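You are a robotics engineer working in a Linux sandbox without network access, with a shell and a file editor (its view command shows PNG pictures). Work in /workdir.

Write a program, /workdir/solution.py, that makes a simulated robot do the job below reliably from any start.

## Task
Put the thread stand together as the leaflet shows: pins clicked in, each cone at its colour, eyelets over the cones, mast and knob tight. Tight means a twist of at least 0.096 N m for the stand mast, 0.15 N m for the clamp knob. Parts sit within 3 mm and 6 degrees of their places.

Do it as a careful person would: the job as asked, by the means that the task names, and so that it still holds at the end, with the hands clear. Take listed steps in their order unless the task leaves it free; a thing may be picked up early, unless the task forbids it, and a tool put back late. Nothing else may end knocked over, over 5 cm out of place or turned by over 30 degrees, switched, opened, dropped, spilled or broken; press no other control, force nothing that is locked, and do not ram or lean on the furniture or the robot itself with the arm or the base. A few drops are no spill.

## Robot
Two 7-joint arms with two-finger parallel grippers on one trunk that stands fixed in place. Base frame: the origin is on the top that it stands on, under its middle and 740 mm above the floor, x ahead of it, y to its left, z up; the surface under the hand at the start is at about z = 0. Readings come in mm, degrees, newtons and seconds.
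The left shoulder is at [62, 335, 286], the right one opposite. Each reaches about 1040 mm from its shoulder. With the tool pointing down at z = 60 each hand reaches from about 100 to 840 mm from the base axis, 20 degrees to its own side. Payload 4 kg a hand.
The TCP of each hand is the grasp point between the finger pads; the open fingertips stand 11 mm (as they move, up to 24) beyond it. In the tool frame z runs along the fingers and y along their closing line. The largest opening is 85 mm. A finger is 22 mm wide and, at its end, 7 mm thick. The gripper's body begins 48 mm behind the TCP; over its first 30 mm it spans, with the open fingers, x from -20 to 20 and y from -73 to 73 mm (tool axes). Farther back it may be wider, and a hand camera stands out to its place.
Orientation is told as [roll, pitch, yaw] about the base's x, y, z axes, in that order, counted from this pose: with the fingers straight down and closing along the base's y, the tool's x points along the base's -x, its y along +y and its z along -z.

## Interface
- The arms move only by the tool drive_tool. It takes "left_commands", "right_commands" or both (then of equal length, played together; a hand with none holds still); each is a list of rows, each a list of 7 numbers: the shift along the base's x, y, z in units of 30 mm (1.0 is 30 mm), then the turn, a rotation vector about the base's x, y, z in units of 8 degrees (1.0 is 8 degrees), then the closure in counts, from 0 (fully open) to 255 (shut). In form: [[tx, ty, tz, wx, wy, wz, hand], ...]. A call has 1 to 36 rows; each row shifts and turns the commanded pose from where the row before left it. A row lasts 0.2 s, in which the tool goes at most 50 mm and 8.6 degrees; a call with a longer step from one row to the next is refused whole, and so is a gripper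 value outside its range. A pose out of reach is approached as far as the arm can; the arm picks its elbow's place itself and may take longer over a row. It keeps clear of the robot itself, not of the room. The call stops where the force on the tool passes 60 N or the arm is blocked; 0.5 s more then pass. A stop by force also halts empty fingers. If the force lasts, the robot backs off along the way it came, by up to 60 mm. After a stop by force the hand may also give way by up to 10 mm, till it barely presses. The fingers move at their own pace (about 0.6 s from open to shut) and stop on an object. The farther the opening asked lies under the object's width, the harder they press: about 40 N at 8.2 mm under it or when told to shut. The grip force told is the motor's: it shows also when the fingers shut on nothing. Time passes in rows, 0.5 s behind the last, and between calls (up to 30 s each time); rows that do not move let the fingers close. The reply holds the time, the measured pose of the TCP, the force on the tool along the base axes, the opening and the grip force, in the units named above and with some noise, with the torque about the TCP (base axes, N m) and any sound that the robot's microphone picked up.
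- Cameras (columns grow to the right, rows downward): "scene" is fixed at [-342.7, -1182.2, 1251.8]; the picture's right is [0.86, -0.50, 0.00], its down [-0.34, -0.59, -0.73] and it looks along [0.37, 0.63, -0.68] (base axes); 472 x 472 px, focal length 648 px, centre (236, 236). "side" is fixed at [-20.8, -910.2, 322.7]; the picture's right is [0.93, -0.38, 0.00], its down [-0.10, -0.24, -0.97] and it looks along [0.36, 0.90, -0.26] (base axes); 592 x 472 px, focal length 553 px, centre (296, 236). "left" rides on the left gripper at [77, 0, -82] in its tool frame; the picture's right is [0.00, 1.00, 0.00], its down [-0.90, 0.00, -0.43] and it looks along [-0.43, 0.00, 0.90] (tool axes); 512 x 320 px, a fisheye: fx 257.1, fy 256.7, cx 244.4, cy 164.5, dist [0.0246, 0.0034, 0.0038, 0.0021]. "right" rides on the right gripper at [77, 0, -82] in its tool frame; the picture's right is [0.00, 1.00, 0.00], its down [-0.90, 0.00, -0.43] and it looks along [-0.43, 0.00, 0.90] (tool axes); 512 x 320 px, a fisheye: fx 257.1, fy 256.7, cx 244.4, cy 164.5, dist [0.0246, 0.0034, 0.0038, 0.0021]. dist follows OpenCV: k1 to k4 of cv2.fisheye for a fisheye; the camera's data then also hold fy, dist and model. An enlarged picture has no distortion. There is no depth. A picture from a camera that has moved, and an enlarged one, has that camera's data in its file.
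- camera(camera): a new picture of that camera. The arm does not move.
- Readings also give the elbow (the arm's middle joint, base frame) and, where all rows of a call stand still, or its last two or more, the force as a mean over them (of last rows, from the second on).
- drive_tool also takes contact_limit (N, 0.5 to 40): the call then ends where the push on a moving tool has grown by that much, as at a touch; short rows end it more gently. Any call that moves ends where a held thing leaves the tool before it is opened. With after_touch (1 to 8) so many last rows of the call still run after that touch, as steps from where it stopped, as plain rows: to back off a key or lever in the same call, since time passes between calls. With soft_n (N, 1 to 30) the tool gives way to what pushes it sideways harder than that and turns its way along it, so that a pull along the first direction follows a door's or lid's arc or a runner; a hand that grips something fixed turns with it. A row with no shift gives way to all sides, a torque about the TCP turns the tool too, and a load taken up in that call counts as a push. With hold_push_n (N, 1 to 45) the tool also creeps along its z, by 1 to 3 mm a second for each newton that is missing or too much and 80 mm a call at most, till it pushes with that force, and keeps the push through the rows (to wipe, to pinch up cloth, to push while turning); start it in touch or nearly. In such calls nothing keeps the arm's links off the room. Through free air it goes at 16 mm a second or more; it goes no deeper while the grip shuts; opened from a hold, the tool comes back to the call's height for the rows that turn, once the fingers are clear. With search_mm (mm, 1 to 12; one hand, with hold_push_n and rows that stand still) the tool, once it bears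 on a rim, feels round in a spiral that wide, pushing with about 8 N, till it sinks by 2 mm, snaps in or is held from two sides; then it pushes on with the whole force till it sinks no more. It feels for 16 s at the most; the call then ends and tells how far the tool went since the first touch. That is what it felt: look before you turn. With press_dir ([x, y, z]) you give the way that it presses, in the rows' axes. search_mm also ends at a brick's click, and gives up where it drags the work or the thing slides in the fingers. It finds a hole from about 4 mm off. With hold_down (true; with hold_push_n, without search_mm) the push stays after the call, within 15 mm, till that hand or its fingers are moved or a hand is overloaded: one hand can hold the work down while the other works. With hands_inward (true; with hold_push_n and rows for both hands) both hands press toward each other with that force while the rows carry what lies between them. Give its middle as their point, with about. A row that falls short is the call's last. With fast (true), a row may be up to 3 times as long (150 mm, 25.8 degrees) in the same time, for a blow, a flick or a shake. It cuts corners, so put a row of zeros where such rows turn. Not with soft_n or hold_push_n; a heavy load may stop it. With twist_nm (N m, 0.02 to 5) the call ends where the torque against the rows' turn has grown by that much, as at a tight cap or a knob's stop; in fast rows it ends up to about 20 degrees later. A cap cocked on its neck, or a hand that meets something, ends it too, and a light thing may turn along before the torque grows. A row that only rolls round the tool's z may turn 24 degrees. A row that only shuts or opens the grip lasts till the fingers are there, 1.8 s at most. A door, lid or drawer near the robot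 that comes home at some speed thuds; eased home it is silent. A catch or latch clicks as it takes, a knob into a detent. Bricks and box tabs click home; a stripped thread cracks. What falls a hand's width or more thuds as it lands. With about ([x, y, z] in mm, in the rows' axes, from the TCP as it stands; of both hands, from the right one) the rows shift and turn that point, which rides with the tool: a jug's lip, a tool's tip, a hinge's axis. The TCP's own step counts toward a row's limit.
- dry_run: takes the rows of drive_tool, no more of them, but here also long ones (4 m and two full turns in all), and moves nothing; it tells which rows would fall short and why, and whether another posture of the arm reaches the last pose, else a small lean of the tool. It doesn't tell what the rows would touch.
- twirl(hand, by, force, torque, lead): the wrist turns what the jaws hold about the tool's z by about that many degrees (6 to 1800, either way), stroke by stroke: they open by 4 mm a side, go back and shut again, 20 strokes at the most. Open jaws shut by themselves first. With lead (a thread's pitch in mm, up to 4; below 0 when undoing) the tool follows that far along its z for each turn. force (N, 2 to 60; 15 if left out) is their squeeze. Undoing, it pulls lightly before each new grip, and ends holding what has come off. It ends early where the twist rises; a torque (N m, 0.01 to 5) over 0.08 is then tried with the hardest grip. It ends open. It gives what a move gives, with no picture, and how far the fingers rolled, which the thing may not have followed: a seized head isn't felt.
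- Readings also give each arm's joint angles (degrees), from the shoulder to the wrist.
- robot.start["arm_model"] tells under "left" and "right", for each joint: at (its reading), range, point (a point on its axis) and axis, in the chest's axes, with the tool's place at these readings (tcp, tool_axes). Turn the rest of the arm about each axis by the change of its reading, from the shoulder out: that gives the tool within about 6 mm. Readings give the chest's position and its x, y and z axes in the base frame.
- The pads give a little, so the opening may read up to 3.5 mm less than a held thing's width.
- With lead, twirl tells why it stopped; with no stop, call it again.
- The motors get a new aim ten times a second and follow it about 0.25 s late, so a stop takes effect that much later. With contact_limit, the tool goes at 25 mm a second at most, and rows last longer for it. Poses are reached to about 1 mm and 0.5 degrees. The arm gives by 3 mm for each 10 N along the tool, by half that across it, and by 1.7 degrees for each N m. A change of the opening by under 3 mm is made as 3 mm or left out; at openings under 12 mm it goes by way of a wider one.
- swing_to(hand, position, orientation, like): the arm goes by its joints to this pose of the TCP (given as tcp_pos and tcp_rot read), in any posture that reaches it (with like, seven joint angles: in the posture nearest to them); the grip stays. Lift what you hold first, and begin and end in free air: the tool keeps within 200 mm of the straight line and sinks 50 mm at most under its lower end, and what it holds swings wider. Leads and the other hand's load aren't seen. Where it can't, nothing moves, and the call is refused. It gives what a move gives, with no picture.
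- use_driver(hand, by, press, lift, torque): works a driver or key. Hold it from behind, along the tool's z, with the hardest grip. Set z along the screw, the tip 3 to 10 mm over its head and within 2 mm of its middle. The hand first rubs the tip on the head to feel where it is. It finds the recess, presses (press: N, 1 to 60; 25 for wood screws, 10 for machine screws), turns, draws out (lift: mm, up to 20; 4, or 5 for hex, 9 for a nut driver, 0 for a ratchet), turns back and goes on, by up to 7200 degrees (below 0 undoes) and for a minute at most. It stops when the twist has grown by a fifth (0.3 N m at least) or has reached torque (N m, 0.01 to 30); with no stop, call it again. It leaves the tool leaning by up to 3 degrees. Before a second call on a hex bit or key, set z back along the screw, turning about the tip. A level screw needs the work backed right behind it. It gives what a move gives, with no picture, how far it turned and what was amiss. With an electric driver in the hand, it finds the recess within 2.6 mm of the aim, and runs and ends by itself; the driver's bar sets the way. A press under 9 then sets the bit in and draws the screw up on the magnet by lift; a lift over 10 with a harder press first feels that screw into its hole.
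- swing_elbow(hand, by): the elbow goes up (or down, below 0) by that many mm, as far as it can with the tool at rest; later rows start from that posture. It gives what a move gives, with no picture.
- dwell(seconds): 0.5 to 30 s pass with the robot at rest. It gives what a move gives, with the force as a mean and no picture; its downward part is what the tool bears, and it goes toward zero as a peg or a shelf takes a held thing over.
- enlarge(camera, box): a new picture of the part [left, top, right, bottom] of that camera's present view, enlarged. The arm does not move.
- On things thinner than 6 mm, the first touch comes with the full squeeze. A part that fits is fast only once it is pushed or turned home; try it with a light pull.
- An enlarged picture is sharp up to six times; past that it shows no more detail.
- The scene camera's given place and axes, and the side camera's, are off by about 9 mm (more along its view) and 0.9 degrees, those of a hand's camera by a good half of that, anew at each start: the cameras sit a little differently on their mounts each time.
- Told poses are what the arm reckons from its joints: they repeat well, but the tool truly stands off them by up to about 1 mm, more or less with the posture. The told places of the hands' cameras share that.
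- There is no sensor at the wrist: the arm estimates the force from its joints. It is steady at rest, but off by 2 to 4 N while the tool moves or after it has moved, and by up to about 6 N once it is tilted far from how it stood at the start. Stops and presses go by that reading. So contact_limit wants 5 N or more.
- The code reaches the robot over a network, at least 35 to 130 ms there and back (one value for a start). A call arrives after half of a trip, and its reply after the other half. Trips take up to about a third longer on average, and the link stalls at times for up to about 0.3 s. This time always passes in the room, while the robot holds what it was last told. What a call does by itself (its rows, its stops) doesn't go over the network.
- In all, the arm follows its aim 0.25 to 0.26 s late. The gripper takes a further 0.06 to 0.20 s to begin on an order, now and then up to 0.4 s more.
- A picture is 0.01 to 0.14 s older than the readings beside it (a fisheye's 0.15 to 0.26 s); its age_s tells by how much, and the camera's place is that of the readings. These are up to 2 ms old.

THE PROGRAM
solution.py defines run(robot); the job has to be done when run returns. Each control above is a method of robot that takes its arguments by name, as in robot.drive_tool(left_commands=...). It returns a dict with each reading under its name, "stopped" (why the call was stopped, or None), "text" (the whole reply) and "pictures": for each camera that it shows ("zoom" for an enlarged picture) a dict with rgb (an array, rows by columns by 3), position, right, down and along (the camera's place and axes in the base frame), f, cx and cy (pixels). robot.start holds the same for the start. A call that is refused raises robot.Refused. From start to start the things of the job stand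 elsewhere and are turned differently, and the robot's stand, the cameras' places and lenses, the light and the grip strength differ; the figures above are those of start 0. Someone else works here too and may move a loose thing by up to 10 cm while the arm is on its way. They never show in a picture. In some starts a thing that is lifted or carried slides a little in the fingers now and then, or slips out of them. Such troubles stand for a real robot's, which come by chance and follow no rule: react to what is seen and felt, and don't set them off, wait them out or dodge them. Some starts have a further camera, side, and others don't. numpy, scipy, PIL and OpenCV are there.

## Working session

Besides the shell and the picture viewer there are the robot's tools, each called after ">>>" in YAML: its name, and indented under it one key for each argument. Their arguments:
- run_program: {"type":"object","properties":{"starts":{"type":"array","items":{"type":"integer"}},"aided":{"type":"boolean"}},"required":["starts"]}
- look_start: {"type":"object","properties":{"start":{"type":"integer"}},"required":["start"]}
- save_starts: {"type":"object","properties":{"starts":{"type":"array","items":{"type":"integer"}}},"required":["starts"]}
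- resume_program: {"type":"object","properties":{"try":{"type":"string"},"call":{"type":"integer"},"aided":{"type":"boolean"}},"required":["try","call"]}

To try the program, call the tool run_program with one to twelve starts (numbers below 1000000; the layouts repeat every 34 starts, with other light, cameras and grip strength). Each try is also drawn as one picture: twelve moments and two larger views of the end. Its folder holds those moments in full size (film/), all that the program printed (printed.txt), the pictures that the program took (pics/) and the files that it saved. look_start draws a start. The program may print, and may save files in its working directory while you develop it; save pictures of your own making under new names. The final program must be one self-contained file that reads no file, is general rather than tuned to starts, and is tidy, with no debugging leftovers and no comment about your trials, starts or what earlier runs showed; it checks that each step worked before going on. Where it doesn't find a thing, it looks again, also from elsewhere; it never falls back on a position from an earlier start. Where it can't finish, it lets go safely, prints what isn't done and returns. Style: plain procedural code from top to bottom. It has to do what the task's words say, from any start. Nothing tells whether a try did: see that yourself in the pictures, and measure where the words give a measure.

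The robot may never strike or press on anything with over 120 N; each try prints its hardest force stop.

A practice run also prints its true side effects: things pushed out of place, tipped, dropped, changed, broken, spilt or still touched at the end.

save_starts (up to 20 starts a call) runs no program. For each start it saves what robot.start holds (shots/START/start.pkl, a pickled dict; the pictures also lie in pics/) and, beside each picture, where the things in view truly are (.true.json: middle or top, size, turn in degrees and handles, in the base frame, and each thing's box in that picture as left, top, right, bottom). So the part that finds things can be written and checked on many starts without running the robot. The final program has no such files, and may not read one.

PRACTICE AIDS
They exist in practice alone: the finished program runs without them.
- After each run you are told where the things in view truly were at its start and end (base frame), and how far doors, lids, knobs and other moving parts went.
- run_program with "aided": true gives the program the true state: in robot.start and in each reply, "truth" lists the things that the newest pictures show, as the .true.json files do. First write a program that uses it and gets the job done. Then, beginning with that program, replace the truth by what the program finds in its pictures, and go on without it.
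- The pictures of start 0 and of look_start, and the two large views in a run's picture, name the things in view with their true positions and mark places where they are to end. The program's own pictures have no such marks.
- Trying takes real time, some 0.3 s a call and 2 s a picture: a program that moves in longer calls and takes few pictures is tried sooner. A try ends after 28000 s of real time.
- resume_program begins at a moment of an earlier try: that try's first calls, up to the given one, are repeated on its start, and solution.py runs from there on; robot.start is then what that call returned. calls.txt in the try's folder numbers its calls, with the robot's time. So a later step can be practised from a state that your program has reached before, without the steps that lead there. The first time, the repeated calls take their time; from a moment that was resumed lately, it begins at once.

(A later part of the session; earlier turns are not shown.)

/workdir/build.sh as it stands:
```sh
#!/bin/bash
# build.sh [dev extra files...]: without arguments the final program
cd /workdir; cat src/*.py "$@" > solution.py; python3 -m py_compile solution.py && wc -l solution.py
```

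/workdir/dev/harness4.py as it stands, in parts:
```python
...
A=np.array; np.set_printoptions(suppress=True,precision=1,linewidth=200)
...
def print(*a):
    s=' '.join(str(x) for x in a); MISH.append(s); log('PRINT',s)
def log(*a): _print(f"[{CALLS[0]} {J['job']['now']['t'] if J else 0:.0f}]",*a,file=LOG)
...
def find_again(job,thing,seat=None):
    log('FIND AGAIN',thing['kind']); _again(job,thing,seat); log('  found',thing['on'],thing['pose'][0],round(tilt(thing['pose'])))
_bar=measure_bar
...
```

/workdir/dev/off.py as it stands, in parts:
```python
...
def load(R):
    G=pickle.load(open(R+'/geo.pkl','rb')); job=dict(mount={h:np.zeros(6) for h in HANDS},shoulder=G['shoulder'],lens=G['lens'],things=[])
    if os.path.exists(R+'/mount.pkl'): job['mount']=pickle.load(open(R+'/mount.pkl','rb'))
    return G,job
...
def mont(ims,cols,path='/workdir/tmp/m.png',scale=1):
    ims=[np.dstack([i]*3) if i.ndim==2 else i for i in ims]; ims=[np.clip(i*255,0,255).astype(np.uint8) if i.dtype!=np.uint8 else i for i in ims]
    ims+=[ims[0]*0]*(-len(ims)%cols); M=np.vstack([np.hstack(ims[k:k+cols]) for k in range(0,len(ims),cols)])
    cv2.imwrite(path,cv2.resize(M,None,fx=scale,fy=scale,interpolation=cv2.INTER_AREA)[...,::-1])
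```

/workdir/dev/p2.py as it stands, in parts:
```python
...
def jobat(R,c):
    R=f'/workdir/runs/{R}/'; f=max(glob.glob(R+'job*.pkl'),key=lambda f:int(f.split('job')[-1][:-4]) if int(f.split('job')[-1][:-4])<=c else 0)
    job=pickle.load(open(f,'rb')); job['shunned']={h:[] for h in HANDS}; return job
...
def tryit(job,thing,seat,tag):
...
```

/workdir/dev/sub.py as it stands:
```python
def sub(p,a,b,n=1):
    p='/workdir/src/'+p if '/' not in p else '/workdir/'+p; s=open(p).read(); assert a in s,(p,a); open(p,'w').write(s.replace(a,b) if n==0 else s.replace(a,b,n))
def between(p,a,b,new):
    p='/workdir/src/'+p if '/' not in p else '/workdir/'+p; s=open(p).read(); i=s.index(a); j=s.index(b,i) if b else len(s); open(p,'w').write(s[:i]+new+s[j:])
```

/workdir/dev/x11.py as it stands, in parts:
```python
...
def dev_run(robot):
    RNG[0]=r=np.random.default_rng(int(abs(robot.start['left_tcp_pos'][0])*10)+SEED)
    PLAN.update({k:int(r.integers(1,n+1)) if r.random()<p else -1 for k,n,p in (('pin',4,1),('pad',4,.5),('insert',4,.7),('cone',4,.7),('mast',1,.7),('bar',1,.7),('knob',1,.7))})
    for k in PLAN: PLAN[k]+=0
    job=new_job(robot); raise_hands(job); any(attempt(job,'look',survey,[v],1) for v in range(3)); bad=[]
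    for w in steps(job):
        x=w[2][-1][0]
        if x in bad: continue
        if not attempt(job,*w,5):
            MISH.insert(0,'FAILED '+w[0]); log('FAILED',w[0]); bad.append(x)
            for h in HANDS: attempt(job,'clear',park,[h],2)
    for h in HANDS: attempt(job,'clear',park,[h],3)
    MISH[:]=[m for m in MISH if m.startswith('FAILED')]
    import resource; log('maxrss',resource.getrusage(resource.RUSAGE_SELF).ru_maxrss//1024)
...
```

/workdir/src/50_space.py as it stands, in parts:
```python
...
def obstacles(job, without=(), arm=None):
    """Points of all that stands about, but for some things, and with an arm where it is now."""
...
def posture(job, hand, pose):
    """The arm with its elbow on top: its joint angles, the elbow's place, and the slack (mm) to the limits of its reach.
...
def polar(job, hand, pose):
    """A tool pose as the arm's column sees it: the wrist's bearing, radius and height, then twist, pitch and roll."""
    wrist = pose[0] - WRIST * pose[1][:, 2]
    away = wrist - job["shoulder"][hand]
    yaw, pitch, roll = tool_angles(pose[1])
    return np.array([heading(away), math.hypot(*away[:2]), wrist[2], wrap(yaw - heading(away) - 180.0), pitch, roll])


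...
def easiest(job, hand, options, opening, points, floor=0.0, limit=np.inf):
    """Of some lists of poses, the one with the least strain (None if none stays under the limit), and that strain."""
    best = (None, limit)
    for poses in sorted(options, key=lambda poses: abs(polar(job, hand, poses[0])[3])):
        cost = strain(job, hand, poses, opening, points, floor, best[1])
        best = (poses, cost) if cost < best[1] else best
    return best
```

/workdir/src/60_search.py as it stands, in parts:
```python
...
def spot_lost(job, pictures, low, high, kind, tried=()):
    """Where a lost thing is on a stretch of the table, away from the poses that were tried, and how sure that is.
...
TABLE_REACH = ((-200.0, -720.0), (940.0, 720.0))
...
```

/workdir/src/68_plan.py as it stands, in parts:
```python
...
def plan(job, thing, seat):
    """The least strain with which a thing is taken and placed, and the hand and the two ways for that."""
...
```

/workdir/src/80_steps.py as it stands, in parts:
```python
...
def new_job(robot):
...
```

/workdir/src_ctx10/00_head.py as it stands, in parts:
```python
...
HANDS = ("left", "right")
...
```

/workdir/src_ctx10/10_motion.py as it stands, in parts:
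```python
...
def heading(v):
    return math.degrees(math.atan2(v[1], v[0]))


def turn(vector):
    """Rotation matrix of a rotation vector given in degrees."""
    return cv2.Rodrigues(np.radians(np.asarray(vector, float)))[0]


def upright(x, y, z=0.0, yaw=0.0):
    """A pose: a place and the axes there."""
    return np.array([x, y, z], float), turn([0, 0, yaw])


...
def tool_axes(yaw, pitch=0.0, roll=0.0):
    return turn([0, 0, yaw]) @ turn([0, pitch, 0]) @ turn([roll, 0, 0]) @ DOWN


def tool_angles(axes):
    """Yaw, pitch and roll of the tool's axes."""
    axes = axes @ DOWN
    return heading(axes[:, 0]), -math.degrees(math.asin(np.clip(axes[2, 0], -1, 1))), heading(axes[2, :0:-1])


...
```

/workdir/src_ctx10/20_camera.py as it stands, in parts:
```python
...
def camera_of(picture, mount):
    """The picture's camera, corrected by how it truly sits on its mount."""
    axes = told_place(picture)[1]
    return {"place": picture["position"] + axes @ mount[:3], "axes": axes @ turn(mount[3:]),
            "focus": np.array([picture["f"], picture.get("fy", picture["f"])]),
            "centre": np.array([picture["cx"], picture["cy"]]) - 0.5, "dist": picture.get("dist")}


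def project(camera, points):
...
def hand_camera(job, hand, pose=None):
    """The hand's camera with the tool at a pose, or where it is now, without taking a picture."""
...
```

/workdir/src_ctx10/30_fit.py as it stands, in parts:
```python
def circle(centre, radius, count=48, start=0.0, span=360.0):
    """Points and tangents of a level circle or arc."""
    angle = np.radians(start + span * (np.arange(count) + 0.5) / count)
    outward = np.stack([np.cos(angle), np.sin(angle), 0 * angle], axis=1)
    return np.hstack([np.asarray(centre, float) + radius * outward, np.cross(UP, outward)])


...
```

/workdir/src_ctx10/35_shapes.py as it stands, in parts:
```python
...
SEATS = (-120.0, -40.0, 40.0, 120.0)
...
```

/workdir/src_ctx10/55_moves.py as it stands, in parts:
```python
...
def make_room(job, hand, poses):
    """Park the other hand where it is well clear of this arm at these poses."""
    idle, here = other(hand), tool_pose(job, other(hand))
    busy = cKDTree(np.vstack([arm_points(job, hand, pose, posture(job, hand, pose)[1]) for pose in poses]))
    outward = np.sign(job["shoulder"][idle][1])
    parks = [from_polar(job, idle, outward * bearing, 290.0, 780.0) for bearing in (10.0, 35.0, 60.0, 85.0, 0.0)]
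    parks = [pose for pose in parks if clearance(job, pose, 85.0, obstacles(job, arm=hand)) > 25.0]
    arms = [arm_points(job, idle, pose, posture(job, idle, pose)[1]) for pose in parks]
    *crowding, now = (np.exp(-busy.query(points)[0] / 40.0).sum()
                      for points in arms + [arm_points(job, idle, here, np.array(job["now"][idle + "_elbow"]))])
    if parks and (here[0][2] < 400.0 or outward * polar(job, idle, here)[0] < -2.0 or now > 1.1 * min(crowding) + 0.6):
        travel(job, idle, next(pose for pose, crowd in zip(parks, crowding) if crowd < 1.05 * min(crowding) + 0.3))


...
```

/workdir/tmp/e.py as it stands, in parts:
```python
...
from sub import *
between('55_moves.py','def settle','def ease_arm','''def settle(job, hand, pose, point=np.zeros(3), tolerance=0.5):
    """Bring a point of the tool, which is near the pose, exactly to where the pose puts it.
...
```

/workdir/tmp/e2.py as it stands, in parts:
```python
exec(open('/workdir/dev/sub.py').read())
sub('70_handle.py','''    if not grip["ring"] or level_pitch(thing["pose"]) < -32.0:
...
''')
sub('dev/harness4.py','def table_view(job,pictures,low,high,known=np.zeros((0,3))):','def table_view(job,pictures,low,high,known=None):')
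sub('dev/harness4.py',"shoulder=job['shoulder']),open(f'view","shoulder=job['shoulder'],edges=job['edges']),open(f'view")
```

```bash
cd /workdir && cat > tmp/e1.py <<'EOF'
exec(open('/workdir/dev/sub.py').read())
sub('55_moves.py','(10.0, 35.0, 60.0, 85.0, 0.0)]','(10.0, 35.0, 60.0, 85.0, 0.0, -8.0)]')
sub('55_moves.py','polar(job, idle, here)[0] < -2.0','polar(job, idle, here)[0] < -10.0')
EOF
python3 tmp/e1.py; cat > tmp/a.py <<'EOF'
exec(open('/workdir/dev/p2.py').read().split("if __name__")[0])
job=jobat('037_start107',410); V=pickle.load(open('/workdir/runs/037_start107/view087.pkl','rb')); P=V['P']; print(len(P))
ims=[]
for p in P:
    im=p['rgb'].copy(); cam=camera_of(p,job['mount'][p['hand']])
    for c in ([-91,32,5],[187,-336,5]):
        u,v=project(cam,A([c],float))[0]; cv2.circle(im,(int(u),int(v)),18,(0,255,0),1)
    ims.append(im)
mont(ims,3,scale=0.85)
tried=[]
for k in range(3):
    pose,s=spot_lost(job,P,*TABLE_REACH,'pad',tried); print(pose[0],s); tried.append(pose)
pins=[t for t in job['things'] if t['kind']=='pin']
for p,x in zip(pins,SEATS): p.update(on='stand',pose=upright(x,0,5))
pads=[t for t in job['things'] if t['kind']=='pad']
for t,c in zip(pads[2:],([-91,32],[187,-336])): t.update(on='table',pose=upright(*c))
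for t in job['things']:
    if t['on']=='table' and t['kind'] not in('base','leaflet','rack'):
        seat=A([0,56,220.]) if t['kind'] in('bar','knob') else A([120,0,20.]); tryit(job,t,seat,f"{t['kind']} {t['pose'][0].round()}")
EOF
python3 tmp/a.py
```

```text
8
[ 187.42 -336.5     0.  ] 0.4478180455287714
[ 165.52 -285.23   26.77] 0.23245189039506645
[ 199.53 -306.08   26.17] 0.1711526261530906
bar [ 450. -141.    0.]: seat 2 table 2 (0s)
red cone [838. -96.   0.]: seat 64 table 56 (1s)
green cone [ 633. -133.    0.]: seat 3 table 2 (0s)
yellow cone [652.  14.   0.]: seat 16 table 15 (0s)
blue cone [720. -97.   0.]: seat 28 table 25 (1s)
pad [250. 149.   0.]: seat 8 table 10 (0s)
pad [159. 246.   0.]: seat 30 table 30 (1s)
pad [-91.  32.   0.]: seat 281 table 274 (2s)
pad [ 187. -336.    0.]: seat 94 table 93 (2s)
insert [473. 184.   0.]: seat 1 table 0 (0s)
insert [722. 221.   0.]: seat 11 table 10 (0s)
insert [501. 120.   0.]: seat 1 table 1 (0s)
insert [758.  12.   0.]: seat 54 table 45 (1s)
knob [ 71. -83.   0.]: seat inf table inf (2s) NO SHOVE (2s)
```

View /workdir/tmp/m.png

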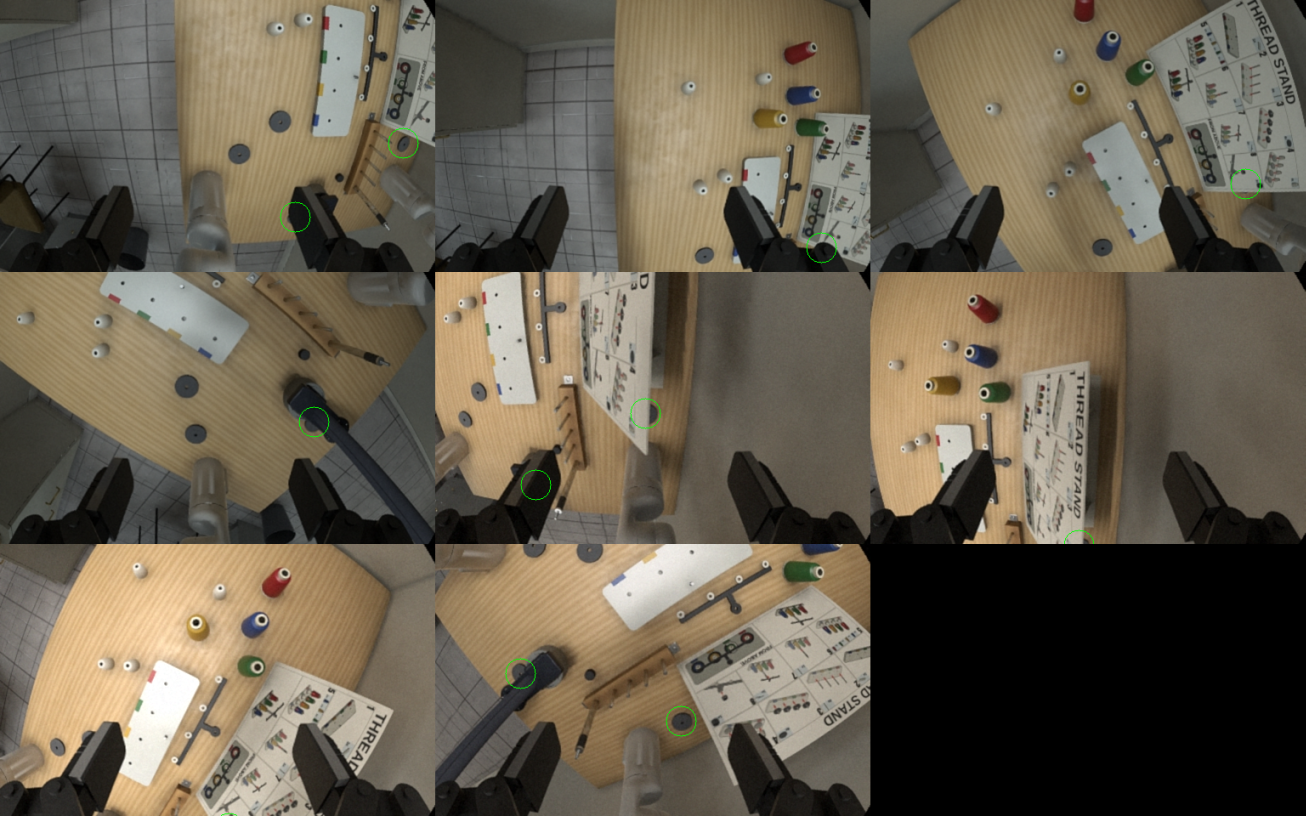

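```bash
cd /workdir && cat > tmp/a.py <<'EOF'
exec(open('/workdir/dev/p2.py').read().split("if __name__")[0])
job=jobat('037_start107',410)
pins=[t for t in job['things'] if t['kind']=='pin']
for p,x in zip(pins,SEATS): p.update(on='stand',pose=upright(x,0,5))
points=obstacles(job)
for point in (A([-110,0,20.]),A([-110,60,20.]),A([-91,32,5.]),A([187,-336,5.])):
  for hand in HANDS:
    bearing=heading(point-job['shoulder'][hand]); out=[]
    for twist in (-95.,0,95.):
        turns = [turn([0, 0, bearing]) @ turn([0, -lean, 0]) @ tool_axes(180.0 + twist) for lean in (0.0, -15.0, 15.0, -30.0, 30.0)]
        options = [[(point + axes @ [aside, 0.0, -distance], axes)] for axes in turns for distance, aside in ((215, 50), (305, 60), (255, 0))]
        p,c=easiest(job, hand, options, 85.0, points, limit=300.0); out.append((round(c),None if p is None else hand_camera(job,hand,p[0])['place'].round().tolist()))
    print(point,hand,out)
job['things'][-1].update(on='stand',pose=upright(0,56,20)); knob=[t for t in job['things'] if t['kind']=='knob'][0]
tryit(job,knob,A([0,56,230.]),'knob'); p=plan(job,knob,None); print(p[1],tool_angles(p[2][0][1]) if p[1] else '')
pad=[t for t in job['things'] if t['kind']=='pad'][2]; pad.update(on='table',pose=upright(-91,32))
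for g in (A([120,0,20.]),None): p=plan(job,pad,g); print(p[0],p[1],tool_angles(p[2][0][1]),posture(job,p[1],p[2][0])[::2])
EOF
python3 tmp/a.py
```

```text
[-110.    0.   20.] left [(170, [-214.0, -38.0, 339.0]), (155, [-180.0, -142.0, 318.0]), (141, [-60.0, -175.0, 277.0])]
[-110.    0.   20.] right [(141, [-68.0, 172.0, 270.0]), (155, [-179.0, 131.0, 315.0]), (170, [-204.0, 38.0, 334.0])]
[-110.   60.   20.] left [(187, [-260.0, -36.0, 307.0]), (181, [-212.0, -107.0, 267.0]), (160, [-75.0, -119.0, 277.0])]
[-110.   60.   20.] right [(119, [-29.0, 166.0, 296.0]), (137, [-158.0, 167.0, 304.0]), (143, [-202.0, 104.0, 334.0])]
[-91.  32.   5.] left [(160, [-231.0, -78.0, 292.0]), (153, [-177.0, -144.0, 252.0]), (135, [-40.0, -143.0, 262.0])]
[-91.  32.   5.] right [(111, [-8.0, 161.0, 369.0]), (133, [-149.0, 168.0, 300.0]), (138, [-182.0, 78.0, 319.0])]
[ 187. -336.    5.] left [(29, [82.0, -185.0, 288.0]), (23, [176.0, -264.0, 401.0]), (12, [281.0, -112.0, 326.0])]
[ 187. -336.    5.] right [(300, None), (0, [406.0, -345.0, 333.0]), (4, [278.0, -214.0, 369.0])]
knob: seat 130 table 82 (3s)
left (90.0, -14.999999999999998, 0.0)
281.94395013741456 right (-59.99999999999999, -35.0, 0.0) (array([-114.97,   58.25,    0.  ,   78.2 ,   -2.94,   78.46,   -3.54]), 94.62447802944901)
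273.7661249068326 right (-59.99999999999999, -35.0, 0.0) (array([-114.97,   58.25,    0.  ,   78.2 ,   -2.94,   78.46,   -3.54]), 94.62447802944901)
```

```bash
cd /workdir && python3 - <<'EOF'
s=open('dev/x11.py').read()
s=s.replace("(('pin',4,1),('pad',4,.5),('insert',4,.7),('cone',4,.7),('mast',1,.7),('bar',1,.7),('knob',1,.7))","(('pin',2,1),('pad',1,.4),('insert',1,.6),('cone',1,.5),('mast',1,.5),('bar',1,.8),('knob',1,.8))")
s=s.replace("        if x in bad: continue\n","        if x in bad or not (x in (0,-40) or x==40 and 'pin' in w[0]): continue\n").replace("*w,5)","*w,4)")
s=s.replace("    job=new_job(robot);","    log('PLAN',PLAN) if False else None\n    job=new_job(robot);")
open('dev/x12.py','w').write(s)
h=open('dev/harness4.py').read()
if '_shove' not in h:
    h+='''_shove=shove
def shove(job,thing):
    log('SHOVE',thing['kind'],thing['pose'][0]); _shove(job,thing); log('  SHOVED',thing['pose'][0])
'''
    h=h.replace("log('FIND AGAIN',thing['kind']);","log('FIND AGAIN',thing['kind']);").replace("log('  found',thing['on']","log('  found',thing['kind'],thing['on']")
    open('dev/harness4.py','w').write(h)
EOF
sed -i 's/DROP|PRINT/DROP|SHOVE|PRINT/' dev/E; ./build.sh dev/harness4.py dev/x12.py
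```

```text
2093 solution.py
```

>>> run_program:
  starts: [114,115,116,117,118,119,120,121]
  aided: true

```text
start 114: the program ran to its end; ended at 1386 s after 785 calls; force stops 0; side effects: none; picture: runs/039_start114/film.png
truly, at the start (base frame, mm): stand base middle [337.0, -27.0, 17.0], turned -92.0 degrees; felt pad middle [575.0, -385.0, 5.0], turned 65.0 degrees; cone insert middle [369.0, 356.0, 22.0], turned -126.0 degrees; thread cone middle [528.0, 378.0, 54.0], turned -151.0 degrees; felt pad middle [315.0, -307.0, 5.0], turned -118.0 degrees; cone insert middle [183.0, -53.0, 22.0], turned -50.0 degrees; thread cone middle [383.0, 232.0, 54.0], turned 1.0 degrees; felt pad middle [202.0, -167.0, 5.0], turned 148.0 degrees; cone insert middle [212.0, 227.0, 22.0], turned -132.0 degrees; thread cone middle [214.0, 368.0, 54.0], turned 19.0 degrees; felt pad middle [172.0, -296.0, 5.0], turned -39.0 degrees; cone insert middle [324.0, 507.0, 22.0], turned -148.0 degrees; thread cone middle [528.0, 193.0, 54.0], turned -151.0 degrees; guide bar middle [484.0, -13.0, 5.0], turned -99.0 degrees; spool pin middle [495.0, -210.0, 56.0], turned 0.0 degrees; spool pin middle [495.0, -255.0, 56.0], turned 0.0 degrees
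truly, at the end (base frame, mm): stand base middle [339.0, -27.0, 17.0], turned -91.0 degrees; felt pad middle [575.0, -385.0, 5.0], turned 65.0 degrees; cone insert middle [369.0, 356.0, 22.0], turned -126.0 degrees; thread cone middle [528.0, 378.0, 54.0], turned -151.0 degrees; felt pad middle [315.0, -307.0, 5.0], turned -118.0 degrees; cone insert middle [183.0, -53.0, 22.0], turned -50.0 degrees; thread cone middle [383.0, 232.0, 54.0], turned 1.0 degrees; felt pad middle [202.0, -167.0, 5.0], turned 148.0 degrees; cone insert middle [212.0, 227.0, 22.0], turned -132.0 degrees; thread cone middle [214.0, 368.0, 54.0], turned 19.0 degrees; felt pad middle [172.0, -296.0, 5.0], turned -39.0 degrees; cone insert middle [324.0, 507.0, 22.0], turned -148.0 degrees; thread cone middle [528.0, 193.0, 54.0], turned -151.0 degrees; guide bar middle [357.0, -9.0, 25.0], turned -115.0 degrees; spool pin middle [111.0, 130.0, 4.0], turned 166.0 degrees; spool pin middle [540.0, -547.0, 4.0], turned -119.0 degrees
FAILED the guide bar; FAILED the pin at the green mark real 1334

start 115: the program ran to its end; ended at 1854 s after 1009 calls; force stops 0; side effects: none; picture: runs/039_start115/film.png
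truly, at the start (base frame, mm): stand base middle [335.0, 30.0, 17.0], turned -90.0 degrees; felt pad middle [125.0, -85.0, 5.0], turned -78.0 degrees; cone insert middle [504.0, 270.0, 22.0], turned -80.0 degrees; thread cone middle [326.0, 377.0, 54.0], turned 157.0 degrees; felt pad middle [160.0, 12.0, 5.0], turned -97.0 degrees; cone insert middle [115.0, 198.0, 22.0], turned -3.0 degrees; thread cone middle [425.0, 292.0, 54.0], turned 27.0 degrees; felt pad middle [416.0, -438.0, 5.0], turned 94.0 degrees; cone insert middle [319.0, 289.0, 22.0], turned 19.0 degrees; thread cone middle [298.0, 544.0, 54.0], turned -155.0 degrees; felt pad middle [652.0, -255.0, 5.0], turned -140.0 degrees; cone insert middle [538.0, 362.0, 22.0], turned 58.0 degrees; thread cone middle [431.0, 419.0, 54.0], turned 63.0 degrees; guide bar middle [476.0, 69.0, 5.0], turned -100.0 degrees; spool pin middle [495.0, -160.0, 56.0], turned 0.0 degrees; spool pin middle [495.0, -205.0, 56.0], turned 0.0 degrees
truly, at the end (base frame, mm): stand base middle [335.0, 30.0, 17.0], turned -90.0 degrees; felt pad middle [125.0, -85.0, 5.0], turned -78.0 degrees; cone insert middle [528.0, 300.0, 22.0], turned -68.0 degrees; thread cone middle [326.0, 377.0, 54.0], turned 157.0 degrees; felt pad middle [160.0, 12.0, 5.0], turned -97.0 degrees; cone insert middle [115.0, 198.0, 22.0], turned -3.0 degrees; thread cone middle [323.0, 75.0, 87.0], turned 82.0 degrees; felt pad middle [416.0, -438.0, 5.0], turned 94.0 degrees; cone insert middle [319.0, 289.0, 22.0], turned 19.0 degrees; thread cone middle [298.0, 544.0, 54.0], turned -155.0 degrees; felt pad middle [321.0, 70.0, 28.0], turned -87.0 degrees; cone insert middle [321.0, 70.0, 57.0], turned -65.0 degrees; thread cone middle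 [431.0, 419.0, 54.0], turned 63.0 degrees; guide bar middle [352.0, 30.0, 223.0], turned -90.0 degrees; spool pin middle [283.0, 3.0, 24.0], turned -31.0 degrees; spool pin middle [321.0, 70.0, 55.0], turned -31.0 degrees
FAILED the knob; FAILED the green cone real 1764

start 116: the program ran to its end; ended at 1668 s after 791 calls; force stops 0; side effects: none; picture: runs/039_start116/film.png
truly, at the start (base frame, mm): stand base middle [234.0, -19.0, 17.0], turned 41.0 degrees; felt pad middle [204.0, -382.0, 5.0], turned -75.0 degrees; cone insert middle [128.0, 188.0, 22.0], turned -6.0 degrees; thread cone middle [480.0, 468.0, 54.0], turned 163.0 degrees; felt pad middle [437.0, -413.0, 5.0], turned -89.0 degrees; cone insert middle [203.0, 319.0, 22.0], turned -159.0 degrees; thread cone middle [364.0, 241.0, 54.0], turned 22.0 degrees; felt pad middle [242.0, -282.0, 5.0], turned 161.0 degrees; cone insert middle [252.0, 190.0, 22.0], turned -32.0 degrees; thread cone middle [259.0, 421.0, 54.0], turned -109.0 degrees; felt pad middle [407.0, -278.0, 5.0], turned -91.0 degrees; cone insert middle [246.0, 253.0, 22.0], turned 146.0 degrees; thread cone middle [347.0, 339.0, 54.0], turned -105.0 degrees; guide bar middle [485.0, -40.0, 5.0], turned -89.0 degrees; spool pin middle [495.0, -210.0, 56.0], turned 0.0 degrees; spool pin middle [495.0, -255.0, 56.0], turned 0.0 degrees
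truly, at the end (base frame, mm): stand base middle [234.0, -19.0, 17.0], turned 40.0 degrees; felt pad middle [204.0, -382.0, 5.0], turned -75.0 degrees; cone insert middle [128.0, 188.0, 22.0], turned -6.0 degrees; thread cone middle [480.0, 468.0, 54.0], turned 163.0 degrees; felt pad middle [437.0, -413.0, 5.0], turned -89.0 degrees; cone insert middle [203.0, 319.0, 22.0], turned -159.0 degrees; thread cone middle [212.0, -55.0, 83.0], turned -72.0 degrees; felt pad middle [242.0, -282.0, 5.0], turned 161.0 degrees; cone insert middle [287.0, 207.0, 15.0], turned 34.0 degrees; thread cone middle [259.0, 421.0, 54.0], turned -109.0 degrees; felt pad middle [213.0, -55.0, 25.0], turned -35.0 degrees; cone insert middle [213.0, -55.0, 51.0], turned 82.0 degrees; thread cone middle [347.0, 339.0, 54.0], turned -105.0 degrees; guide bar middle [223.0, -6.0, 225.0], turned 41.0 degrees; spool pin middle [364.0, -64.0, 4.0], turned -163.0 degrees; spool pin middle [212.0, -55.0, 55.0], turned -35.0 degrees
 real 1770

start 117: the program ran to its end; ended at 3047 s after 1464 calls; force stops 0; side effects: none; picture: runs/039_start117/film.png
truly, at the start (base frame, mm): stand base middle [289.0, 131.0, 17.0], turned -89.0 degrees; felt pad middle [170.0, -259.0, 5.0], turned 153.0 degrees; cone insert middle [169.0, 49.0, 22.0], turned 84.0 degrees; thread cone middle [356.0, 557.0, 54.0], turned 86.0 degrees; felt pad middle [161.0, -88.0, 5.0], turned 47.0 degrees; cone insert middle [160.0, 241.0, 22.0], turned 108.0 degrees; thread cone middle [305.0, 376.0, 54.0], turned 21.0 degrees; felt pad middle [310.0, -267.0, 5.0], turned 135.0 degrees; cone insert middle [181.0, 343.0, 22.0], turned 179.0 degrees; thread cone middle [235.0, 558.0,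 54.0], turned 84.0 degrees; felt pad middle [353.0, -166.0, 5.0], turned 19.0 degrees; cone insert middle [499.0, 493.0, 22.0], turned 11.0 degrees; thread cone middle [467.0, 415.0, 54.0], turned -11.0 degrees; guide bar middle [409.0, 155.0, 5.0], turned -88.0 degrees; spool pin middle [445.0, -60.0, 56.0], turned 0.0 degrees; spool pin middle [445.0, -105.0, 56.0], turned 0.0 degrees
truly, at the end (base frame, mm): stand base middle [289.0, 131.0, 17.0], turned -89.0 degrees; felt pad middle [170.0, -259.0, 5.0], turned 153.0 degrees; cone insert middle [276.0, 172.0, 59.0], turned 140.0 degrees; thread cone middle [356.0, 557.0, 54.0], turned 86.0 degrees; felt pad middle [161.0, -88.0, 5.0], turned 47.0 degrees; cone insert middle [148.0, 243.0, 22.0], turned 104.0 degrees; thread cone middle [281.0, 174.0, 89.0], turned -74.0 degrees; felt pad middle [310.0, -267.0, 5.0], turned 135.0 degrees; cone insert middle [181.0, 343.0, 22.0], turned 179.0 degrees; thread cone middle [235.0, 558.0, 54.0], turned 84.0 degrees; felt pad middle [275.0, 171.0, 31.0], turned 50.0 degrees; cone insert middle [594.0, 355.0, 25.0], turned -131.0 degrees; thread cone middle [467.0, 415.0, 54.0], turned -11.0 degrees; guide bar middle [306.0, 132.0, 223.0], turned -91.0 degrees; spool pin middle [276.0, 172.0, 55.0], turned 61.0 degrees; spool pin middle [279.0, 127.0, 24.0], turned 17.0 degrees
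FAILED the knob; FAILED the green cone real 2873

start 118: the program ran to its end; ended at 2071 s after 901 calls; force stops 0; side effects: none; picture: runs/039_start118/film.png
truly, at the start (base frame, mm): stand base middle [328.0, 81.0, 17.0], turned -86.0 degrees; felt pad middle [187.0, -26.0, 5.0], turned -5.0 degrees; cone insert middle [480.0, 587.0, 22.0], turned 159.0 degrees; thread cone middle [289.0, 574.0, 54.0], turned -72.0 degrees; felt pad middle [400.0, -313.0, 5.0], turned -92.0 degrees; cone insert middle [184.0, 281.0, 22.0], turned 5.0 degrees; thread cone middle [469.0, 353.0, 54.0], turned 28.0 degrees; felt pad middle [573.0, -193.0, 5.0], turned 59.0 degrees; cone insert middle [160.0, 73.0, 22.0], turned -68.0 degrees; thread cone middle [221.0, 364.0, 54.0], turned -117.0 degrees; felt pad middle [285.0, -302.0, 5.0], turned -168.0 degrees; cone insert middle [638.0, 391.0, 22.0], turned 100.0 degrees; thread cone middle [420.0, 453.0, 54.0], turned 4.0 degrees; guide bar middle [469.0, 163.0, 5.0], turned -96.0 degrees; spool pin middle [495.0, -110.0, 56.0], turned 0.0 degrees; spool pin middle [495.0, -155.0, 56.0], turned 0.0 degrees
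truly, at the end (base frame, mm): stand base middle [328.0, 81.0, 17.0], turned -86.0 degrees; felt pad middle [312.0, 120.0, 25.0], turned 28.0 degrees; cone insert middle [312.0, 121.0, 51.0], turned 86.0 degrees; thread cone middle [289.0, 574.0, 54.0], turned -72.0 degrees; felt pad middle [400.0, -313.0, 5.0], turned -92.0 degrees; cone insert middle [184.0, 281.0, 22.0], turned 5.0 degrees; thread cone middle [311.0, 120.0, 83.0], turned -14.0 degrees; felt pad middle [581.0, -254.0, 5.0], turned 48.0 degrees; cone insert middle [160.0, 73.0, 22.0], turned -68.0 degrees; thread cone middle [221.0, 364.0, 54.0], turned -117.0 degrees; felt pad middle [285.0, -302.0, 5.0], turned -168.0 degrees; cone insert middle [638.0, 391.0, 22.0], turned 100.0 degrees; thread cone middle [420.0, 453.0, 54.0], turned 4.0 degrees; guide bar middle [469.0, 163.0, 5.0], turned -96.0 degrees; spool pin middle [547.0, -100.0, 4.0], turned -147.0 degrees; spool pin middle [312.0, 121.0, 55.0], turned -26.0 degrees
FAILED the mast real 2338

start 119: the program ran to its end; ended at 3964 s after 1790 calls; force stops 0; side effects: none; picture: runs/039_start119/film.png
truly, at the start (base frame, mm): stand base middle [319.0, 59.0, 17.0], turned -92.0 degrees; felt pad middle [172.0, 10.0, 5.0], turned 95.0 degrees; cone insert middle [478.0, 275.0, 22.0], turned -111.0 degrees; thread cone middle [287.0, 613.0, 54.0], turned 138.0 degrees; felt pad middle [395.0, -372.0, 5.0], turned -145.0 degrees; cone insert middle [398.0, 496.0, 22.0], turned -140.0 degrees; thread cone middle [353.0, 314.0, 54.0], turned 73.0 degrees; felt pad middle [612.0, -218.0, 5.0], turned -25.0 degrees; cone insert middle [212.0, 477.0, 22.0], turned 45.0 degrees; thread cone middle [339.0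, 412.0, 54.0], turned 7.0 degrees; felt pad middle [416.0, -168.0, 5.0], turned -43.0 degrees; cone insert middle [119.0, 239.0, 22.0], turned -1.0 degrees; thread cone middle [473.0, 421.0, 54.0], turned 22.0 degrees; guide bar middle [477.0, 89.0, 5.0], turned -97.0 degrees; spool pin middle [495.0, -110.0, 56.0], turned 0.0 degrees; spool pin middle [495.0, -155.0, 56.0], turned 0.0 degrees
truly, at the end (base frame, mm): stand base middle [319.0, 59.0, 17.0], turned -92.0 degrees; felt pad middle [172.0, 10.0, 5.0], turned 95.0 degrees; cone insert middle [307.0, 100.0, 59.0], turned 96.0 degrees; thread cone middle [287.0, 613.0, 54.0], turned 138.0 degrees; felt pad middle [395.0, -372.0, 5.0], turned -145.0 degrees; cone insert middle [398.0, 496.0, 22.0], turned -140.0 degrees; thread cone middle [309.0, 105.0, 88.0], turned 54.0 degrees; felt pad middle [306.0, 99.0, 30.0], turned 92.0 degrees; cone insert middle [212.0, 477.0, 22.0], turned 45.0 degrees; thread cone middle [339.0, 412.0, 54.0], turned 7.0 degrees; felt pad middle [288.0, 55.0, 24.0], turned -49.0 degrees; cone insert middle [119.0, 239.0, 22.0], turned -1.0 degrees; thread cone middle [473.0, 421.0, 54.0], turned 22.0 degrees; guide bar middle [477.0, 89.0, 5.0], turned -97.0 degrees; spool pin middle [306.0, 100.0, 55.0], turned -32.0 degrees; spool pin middle [303.0, 20.0, 55.0], turned -35.0 degrees
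FAILED the mast; FAILED the green cone real 3565

start 120: the program ran to its end; ended at 1774 s after 823 calls; force stops 0; side effects: none; picture: runs/039_start120/film.png
truly, at the start (base frame, mm): stand base middle [274.0, -15.0, 17.0], turned 121.0 degrees; felt pad middle [308.0, -268.0, 5.0], turned 10.0 degrees; cone insert middle [344.0, 361.0, 22.0], turned 110.0 degrees; thread cone middle [558.0, 415.0, 54.0], turned 67.0 degrees; felt pad middle [581.0, -368.0, 5.0], turned -36.0 degrees; cone insert middle [391.0, 250.0, 22.0], turned -105.0 degrees; thread cone middle [468.0, 185.0, 54.0], turned 147.0 degrees; felt pad middle [404.0, -309.0, 5.0], turned 61.0 degrees; cone insert middle [255.0, 226.0, 22.0], turned -37.0 degrees; thread cone middle [345.0, 450.0, 54.0], turned -33.0 degrees; felt pad middle [366.0, -420.0, 5.0], turned 119.0 degrees; cone insert middle [589.0, 301.0, 22.0], turned -138.0 degrees; thread cone middle [470.0, 366.0, 54.0], turned -89.0 degrees; guide bar middle [483.0, -29.0, 5.0], turned -90.0 degrees; spool pin middle [495.0, -210.0, 56.0], turned 0.0 degrees; spool pin middle [495.0, -255.0, 56.0], turned 0.0 degrees
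truly, at the end (base frame, mm): stand base middle [274.0, -15.0, 17.0], turned 121.0 degrees; felt pad middle [308.0, -268.0, 5.0], turned 10.0 degrees; cone insert middle [344.0, 361.0, 22.0], turned 110.0 degrees; thread cone middle [558.0, 415.0, 54.0], turned 67.0 degrees; felt pad middle [581.0, -368.0, 5.0], turned -36.0 degrees; cone insert middle [307.0, -41.0, 51.0], turned -163.0 degrees; thread cone middle [307.0, -43.0, 83.0], turned 103.0 degrees; felt pad middle [307.0, -41.0, 25.0], turned 122.0 degrees; cone insert middle [255.0, 226.0, 22.0], turned -37.0 degrees; thread cone middle [345.0, 450.0, 54.0], turned -33.0 degrees; felt pad middle [366.0, -420.0, 5.0], turned 119.0 degrees; cone insert middle [542.0, 356.0, 15.0], turned -161.0 degrees; thread cone middle [470.0, 366.0, 54.0], turned -89.0 degrees; guide bar middle [483.0, -29.0, 5.0], turned -90.0 degrees; spool pin middle [307.0, -41.0, 55.0], turned -44.0 degrees; spool pin middle [495.0, -255.0, 56.0], turned 4.0 degrees
FAILED the mast real 1877

start 121: the program ran to its end; ended at 1151 s after 511 calls; force stops 0; side effects: none; picture: runs/039_start121/film.png
truly, at the start (base frame, mm): stand base middle [292.0, 83.0, 17.0], turned -89.0 degrees; felt pad middle [389.0, -409.0, 5.0], turned 151.0 degrees; cone insert middle [172.0, 58.0, 22.0], turned -122.0 degrees; thread cone middle [295.0, 467.0, 54.0], turned 79.0 degrees; felt pad middle [105.0, -196.0, 5.0], turned -129.0 degrees; cone insert middle [380.0, 479.0, 22.0], turned -23.0 degrees; thread cone middle [410.0, 279.0, 54.0], turned 6.0 degrees; felt pad middle [343.0, -161.0, 5.0], turned 22.0 degrees; cone insert middle [132.0, 247.0, 22.0], turned -28.0 degrees; thread cone middle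 [159.0, 493.0, 54.0], turned 180.0 degrees; felt pad middle [532.0, -341.0, 5.0], turned 103.0 degrees; cone insert middle [433.0, 412.0, 22.0], turned 100.0 degrees; thread cone middle [324.0, 325.0, 54.0], turned -25.0 degrees; guide bar middle [414.0, 100.0, 5.0], turned -90.0 degrees; spool pin middle [445.0, -110.0, 56.0], turned 0.0 degrees; spool pin middle [445.0, -155.0, 56.0], turned 0.0 degrees
truly, at the end (base frame, mm): stand base middle [292.0, 83.0, 17.0], turned -89.0 degrees; felt pad middle [389.0, -409.0, 5.0], turned 151.0 degrees; cone insert middle [277.0, 122.0, 51.0], turned -76.0 degrees; thread cone middle [295.0, 467.0, 54.0], turned 79.0 degrees; felt pad middle [105.0, -196.0, 5.0], turned -129.0 degrees; cone insert middle [380.0, 479.0, 22.0], turned -23.0 degrees; thread cone middle [277.0, 121.0, 83.0], turned -23.0 degrees; felt pad middle [343.0, -161.0, 5.0], turned 22.0 degrees; cone insert middle [132.0, 247.0, 22.0], turned -28.0 degrees; thread cone middle [159.0, 493.0, 54.0], turned 180.0 degrees; felt pad middle [277.0, 123.0, 25.0], turned -168.0 degrees; cone insert middle [414.0, 472.0, 22.0], turned -70.0 degrees; thread cone middle [324.0, 325.0, 54.0], turned -25.0 degrees; guide bar middle [308.0, 83.0, 225.0], turned -90.0 degrees; spool pin middle [334.0, 50.0, 24.0], turned 34.0 degrees; spool pin middle [277.0, 122.0, 55.0], turned -15.0 degrees
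 real 1263
```

```bash
cd /workdir; for s in 114 115 116 117; do echo "== $s"; W=120 dev/E 039_start$s | head -36; done
```

```text
== 114
[106 168] pin at green mark: pin slipped out of right hand
[126 212] found pin table [323.7 12.6 16.9] 2
[183 305] pin at green mark: pin does not click in
[230 405] found pin table [368.1 102.8 23.5] 90
[442 662] pin at green mark: pin does not go on
   +1
[538 783] FAILED pin at green mark
[543 791] PUT DOWN right
[599 901] found pin table [ 583.8 -571.2 3.5] 90
[645 974] DROP mast [398.2 -48.9 136.1]
[647 977] mast: mast slipped out of right hand
[665 1029] found mast table [ 436.9 -137. 27.7] 90
[736 1293] DROP bar [378.3 -27.5 276.2]
[738 1296] guide bar: bar slipped out of left hand
[755 1325] found bar table [313.9 -24. 18. ] 0
[755 1325] SHOVE bar [313.9 -24. 18. ]
[759 1339] guide bar: right hand met something at bar
[760 1341] SHOVE bar [316.8 -25.4 18. ]
   +1
[766 1353] SHOVE bar [316. -18.3 18. ]
   +1
[772 1367] FAILED guide bar
== 115
[113 181] DROP pin [313.6 57.5 29.6]
[115 184] pin at green mark: pin slipped out of right hand
[141 240] found pin table [310.9 48.6 23.5] 90
[293 491] DROP green cone [321.8 70.3 139.1]
[295 495] green cone: green cone slipped out of left hand
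[316 538] found green cone table [439. 57.5 28. ] 95
[316 538] SHOVE green cone [439. 57.5 28. ]
[329 580] SHOVED [445.6 237.4 28. ]
[352 632] found green cone table [450.2 212.9 28. ] 95
[364 657] PUT DOWN left
[385 702] found green cone table [ 394. -232.7 0. ] 0
[414 758] green cone: green cone is not to be seen at its seat
[455 849] found green cone table [320.1 70. 29.5] 6
   +1
[576 1090] found green cone table [320.3 70.8 29.1] 9
   +1
[602 1165] FAILED green cone
[645 1356] guide bar: bar is not where it was
[657 1377] found bar table [514.1 59.6 0. ] 0
[707 1454] DROP knob [ 409.1 -335.7 304.9]
[709 1457] knob: knob slipped out of right hand
[718 1471] found knob table [ 451.4 -379.2 0. ] 0
[808 1595] knob: knob does not go on
   +2
[989 1822] FAILED knob
[994 1830] PUT DOWN right
== 116
[109 173] DROP pin [205.4 -67.4 29.1]
[111 176] pin at green mark: pin slipped out of right hand
[162 276] found pin table [213. -54.5 16. ] 3
[217 356] pin at green mark: pin does not click in
[263 450] found pin table [350.2 -15.4 3.5] 90
[375 619] DROP insert [244.7 82.4 114.2]
[377 622] insert at green mark: insert slipped out of right hand
[423 709] found insert table [294. 228.2 19.4] 100
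[476 796] DROP green cone [345.4 120.3 165.4]
[478 799] green cone: green cone slipped out of left hand
[496 835] found green cone table [403.4 203.6 28. ] 95
[509 861] PUT DOWN left
[533 909] found green cone table [ 391.3 -241.7 0. ] 0
[580 991] DROP mast [324.2 -42. 136.8]
[582 995] mast: mast slipped out of right hand
[603 1047] found mast table [ 394.7 -103.2 0. ] 0
[653 1268] DROP bar [510.9 -38.9 270.3]
[655 1271] guide bar: bar slipped out of right hand
[664 1285] found bar table [531.7 -41.7 0. ] 0
[709 1358] PUT DOWN right
[730 1391] found knob table [ 431.2 -527.9 0. ] 0
[735 1402] knob: knob is not where it was
[744 1415] found knob table [ 353.1 -557.5 0. ] 0
== 117
[136 216] DROP pin [275.4 90.9 139.8]
[138 220] pin at yellow mark: pin slipped out of left hand
[176 300] found pin table [266.2 175.6 23.5] 90
[265 443] DROP insert [457.4 332. 164.9]
[267 446] insert at green mark: insert slipped out of left hand
[358 618] found insert table [392. 71.4 27.2] 97
[416 741] green cone: green cone is not to be seen at its seat
[525 1006] found green cone table [274.1 171.1 36.4] 8
   +1
[732 1483] found green cone table [273.2 169.2 36.3] 6
   +1
[938 1973] found green cone table [274.9 172.6 30.9] 5
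   +1
[961 2018] FAILED green cone
[1021 2224] DROP bar [307.8 130.9 251.7]
[1023 2227] guide bar: bar slipped out of left hand
[1129 2423] found bar table [240.8 120.5 24.3] 24
[1143 2452] PUT DOWN right
[1162 2489] found bar table [ 557.5 -321.3 0. ] 0
[1206 2562] DROP knob [429.6 -83.1 305.6]
[1208 2565] knob: knob slipped out of right hand
[1243 2633] found knob stand [ 0. 56. 230.] 0
[1249 2647] knob: knob is not on its thread
   +2
[1456 3026] found knob table [ 738.9 -210.1 11.8] 72
[1456 3026] SHOVE knob [ 738.9 -210.1 11.8]
[1456 3026] knob: no hand can take knob
[1456 3026] FAILED knob
```

```bash
cd /workdir && for s in 118 119 120 121; do echo "== $s"; W=120 dev/E 039_start$s | head -42; done
```

```text
== 118
[96 162] DROP pin [ 494.4 -110.4 100.9]
[98 165] pin at green mark: pin slipped out of right hand
[142 267] found pin table [517.7 -59.3 3.5] 90
[311 548] DROP mast [ 490.9 -147.2 136.6]
[313 551] mast: mast slipped out of right hand
[356 662] found mast table [ 605. -214.7 31.5] 97
[356 662] SHOVE mast [ 605. -214.7 31.5]
[366 691] SHOVED [ 642.3 -361.1 31.5]
[409 797] found mast table [ 648.3 -331.1 7.7] 90
[441 849] mast: left hand did not get there: it fell short
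[657 1382] found mast table [ 647.9 -331.1 7.7] 90
[668 1433] mast: fingers did not get round mast
[883 2031] found mast table [ 647.9 -331.2 7.7] 90
   +1
[891 2058] FAILED mast
== 119
[140 226] DROP pin [295.3 6.7 68.2]
[142 229] pin at yellow mark: pin slipped out of right hand
[188 330] found pin table [295.9 4.3 19.3] 1
[240 408] DROP pad [285.1 65. 129.7]
[243 412] pad at green mark: pad slipped out of right hand
[269 468] found pad table [288.4 55.7 20. ] 0
[360 634] green cone: green cone is not to be seen at its seat
[551 1112] found green cone table [306.4 101.3 20.4] 3
[554 1127] green cone: green cone is not where it was
[745 1588] found green cone table [308.7 99.7 20.3] 1
   +1
[954 2100] found green cone table [308.9 99. 21.7] 2
   +1
[959 2118] FAILED green cone
[982 2158] DROP mast [282.6 -43.6 135.6]
[984 2161] mast: mast slipped out of right hand
[1030 2279] found mast table [ 310.5 -129.1 31.5] 97
[1044 2310] PUT DOWN left
[1096 2438] found mast table [289.2 544.8 7.7] 90
   +1
[1161 2584] found mast table [293.7 540.7 7.7] 90
   +1
[1226 2731] found mast table [289.8 545.9 7.7] 90
   +1
[1249 2781] mast: mast cannot be brought to its seat
[1294 2883] found mast table [288.3 546.2 7.7] 90
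[1308 2909] PUT DOWN left
[1359 3028] found mast table [289.5 546.5 7.7] 90
   +1
[1425 3173] found mast table [289.6 545.8 7.7] 90
   +1
[1494 3324] found mast table [288.5 546.9 7.7] 90
   +1
[1517 3374] mast: mast cannot be brought to its seat
[1559 3466] found mast table [287.4 546.1 7.7] 90
[1573 3492] PUT DOWN left
[1627 3614] found mast table [287.6 549.2 7.7] 90
   +1
[1692 3758] found mast table [289.4 544.8 7.7] 90
   +1
[1758 3902] found mast table [291.2 541. 7.7] 90
   +1
== 120
[138 215] DROP pin [ 451.3 -146.8 112.7]
[140 218] pin at yellow mark: pin slipped out of right hand
[326 676] found pin table [ 314.6 -187.4 20. ] 90
[404 807] DROP insert [588.7 301.6 94.8]
[406 810] insert at green mark: insert slipped out of left hand
[447 882] found insert table [544.6 334.3 18.3] 99
[521 1003] DROP mast [ 525.3 -286.1 136.3]
[523 1006] mast: mast slipped out of right hand
[563 1111] found mast table [ 601.6 -438.6 7.7] 90
[572 1128] mast: fingers did not get round mast
   +2
[805 1737] found mast table [ 601.5 -438.7 7.7] 90
   +1
[813 1761] FAILED mast
== 121
[106 168] DROP pin [300.4 95.4 72.5]
[108 172] pin at green mark: pin slipped out of left hand
[149 258] found pin table [306.9 92.2 23.5] 90
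[267 445] DROP insert [423.8 326.4 164.6]
[269 448] insert at green mark: insert slipped out of left hand
[290 488] found insert table [413.8 472.5 44. ] 180
[430 833] DROP knob [ 507.2 -183.7 270.2]
[432 836] knob: knob slipped out of right hand
[461 891] found knob table [ 491.8 -179.2 0.9] 1
```

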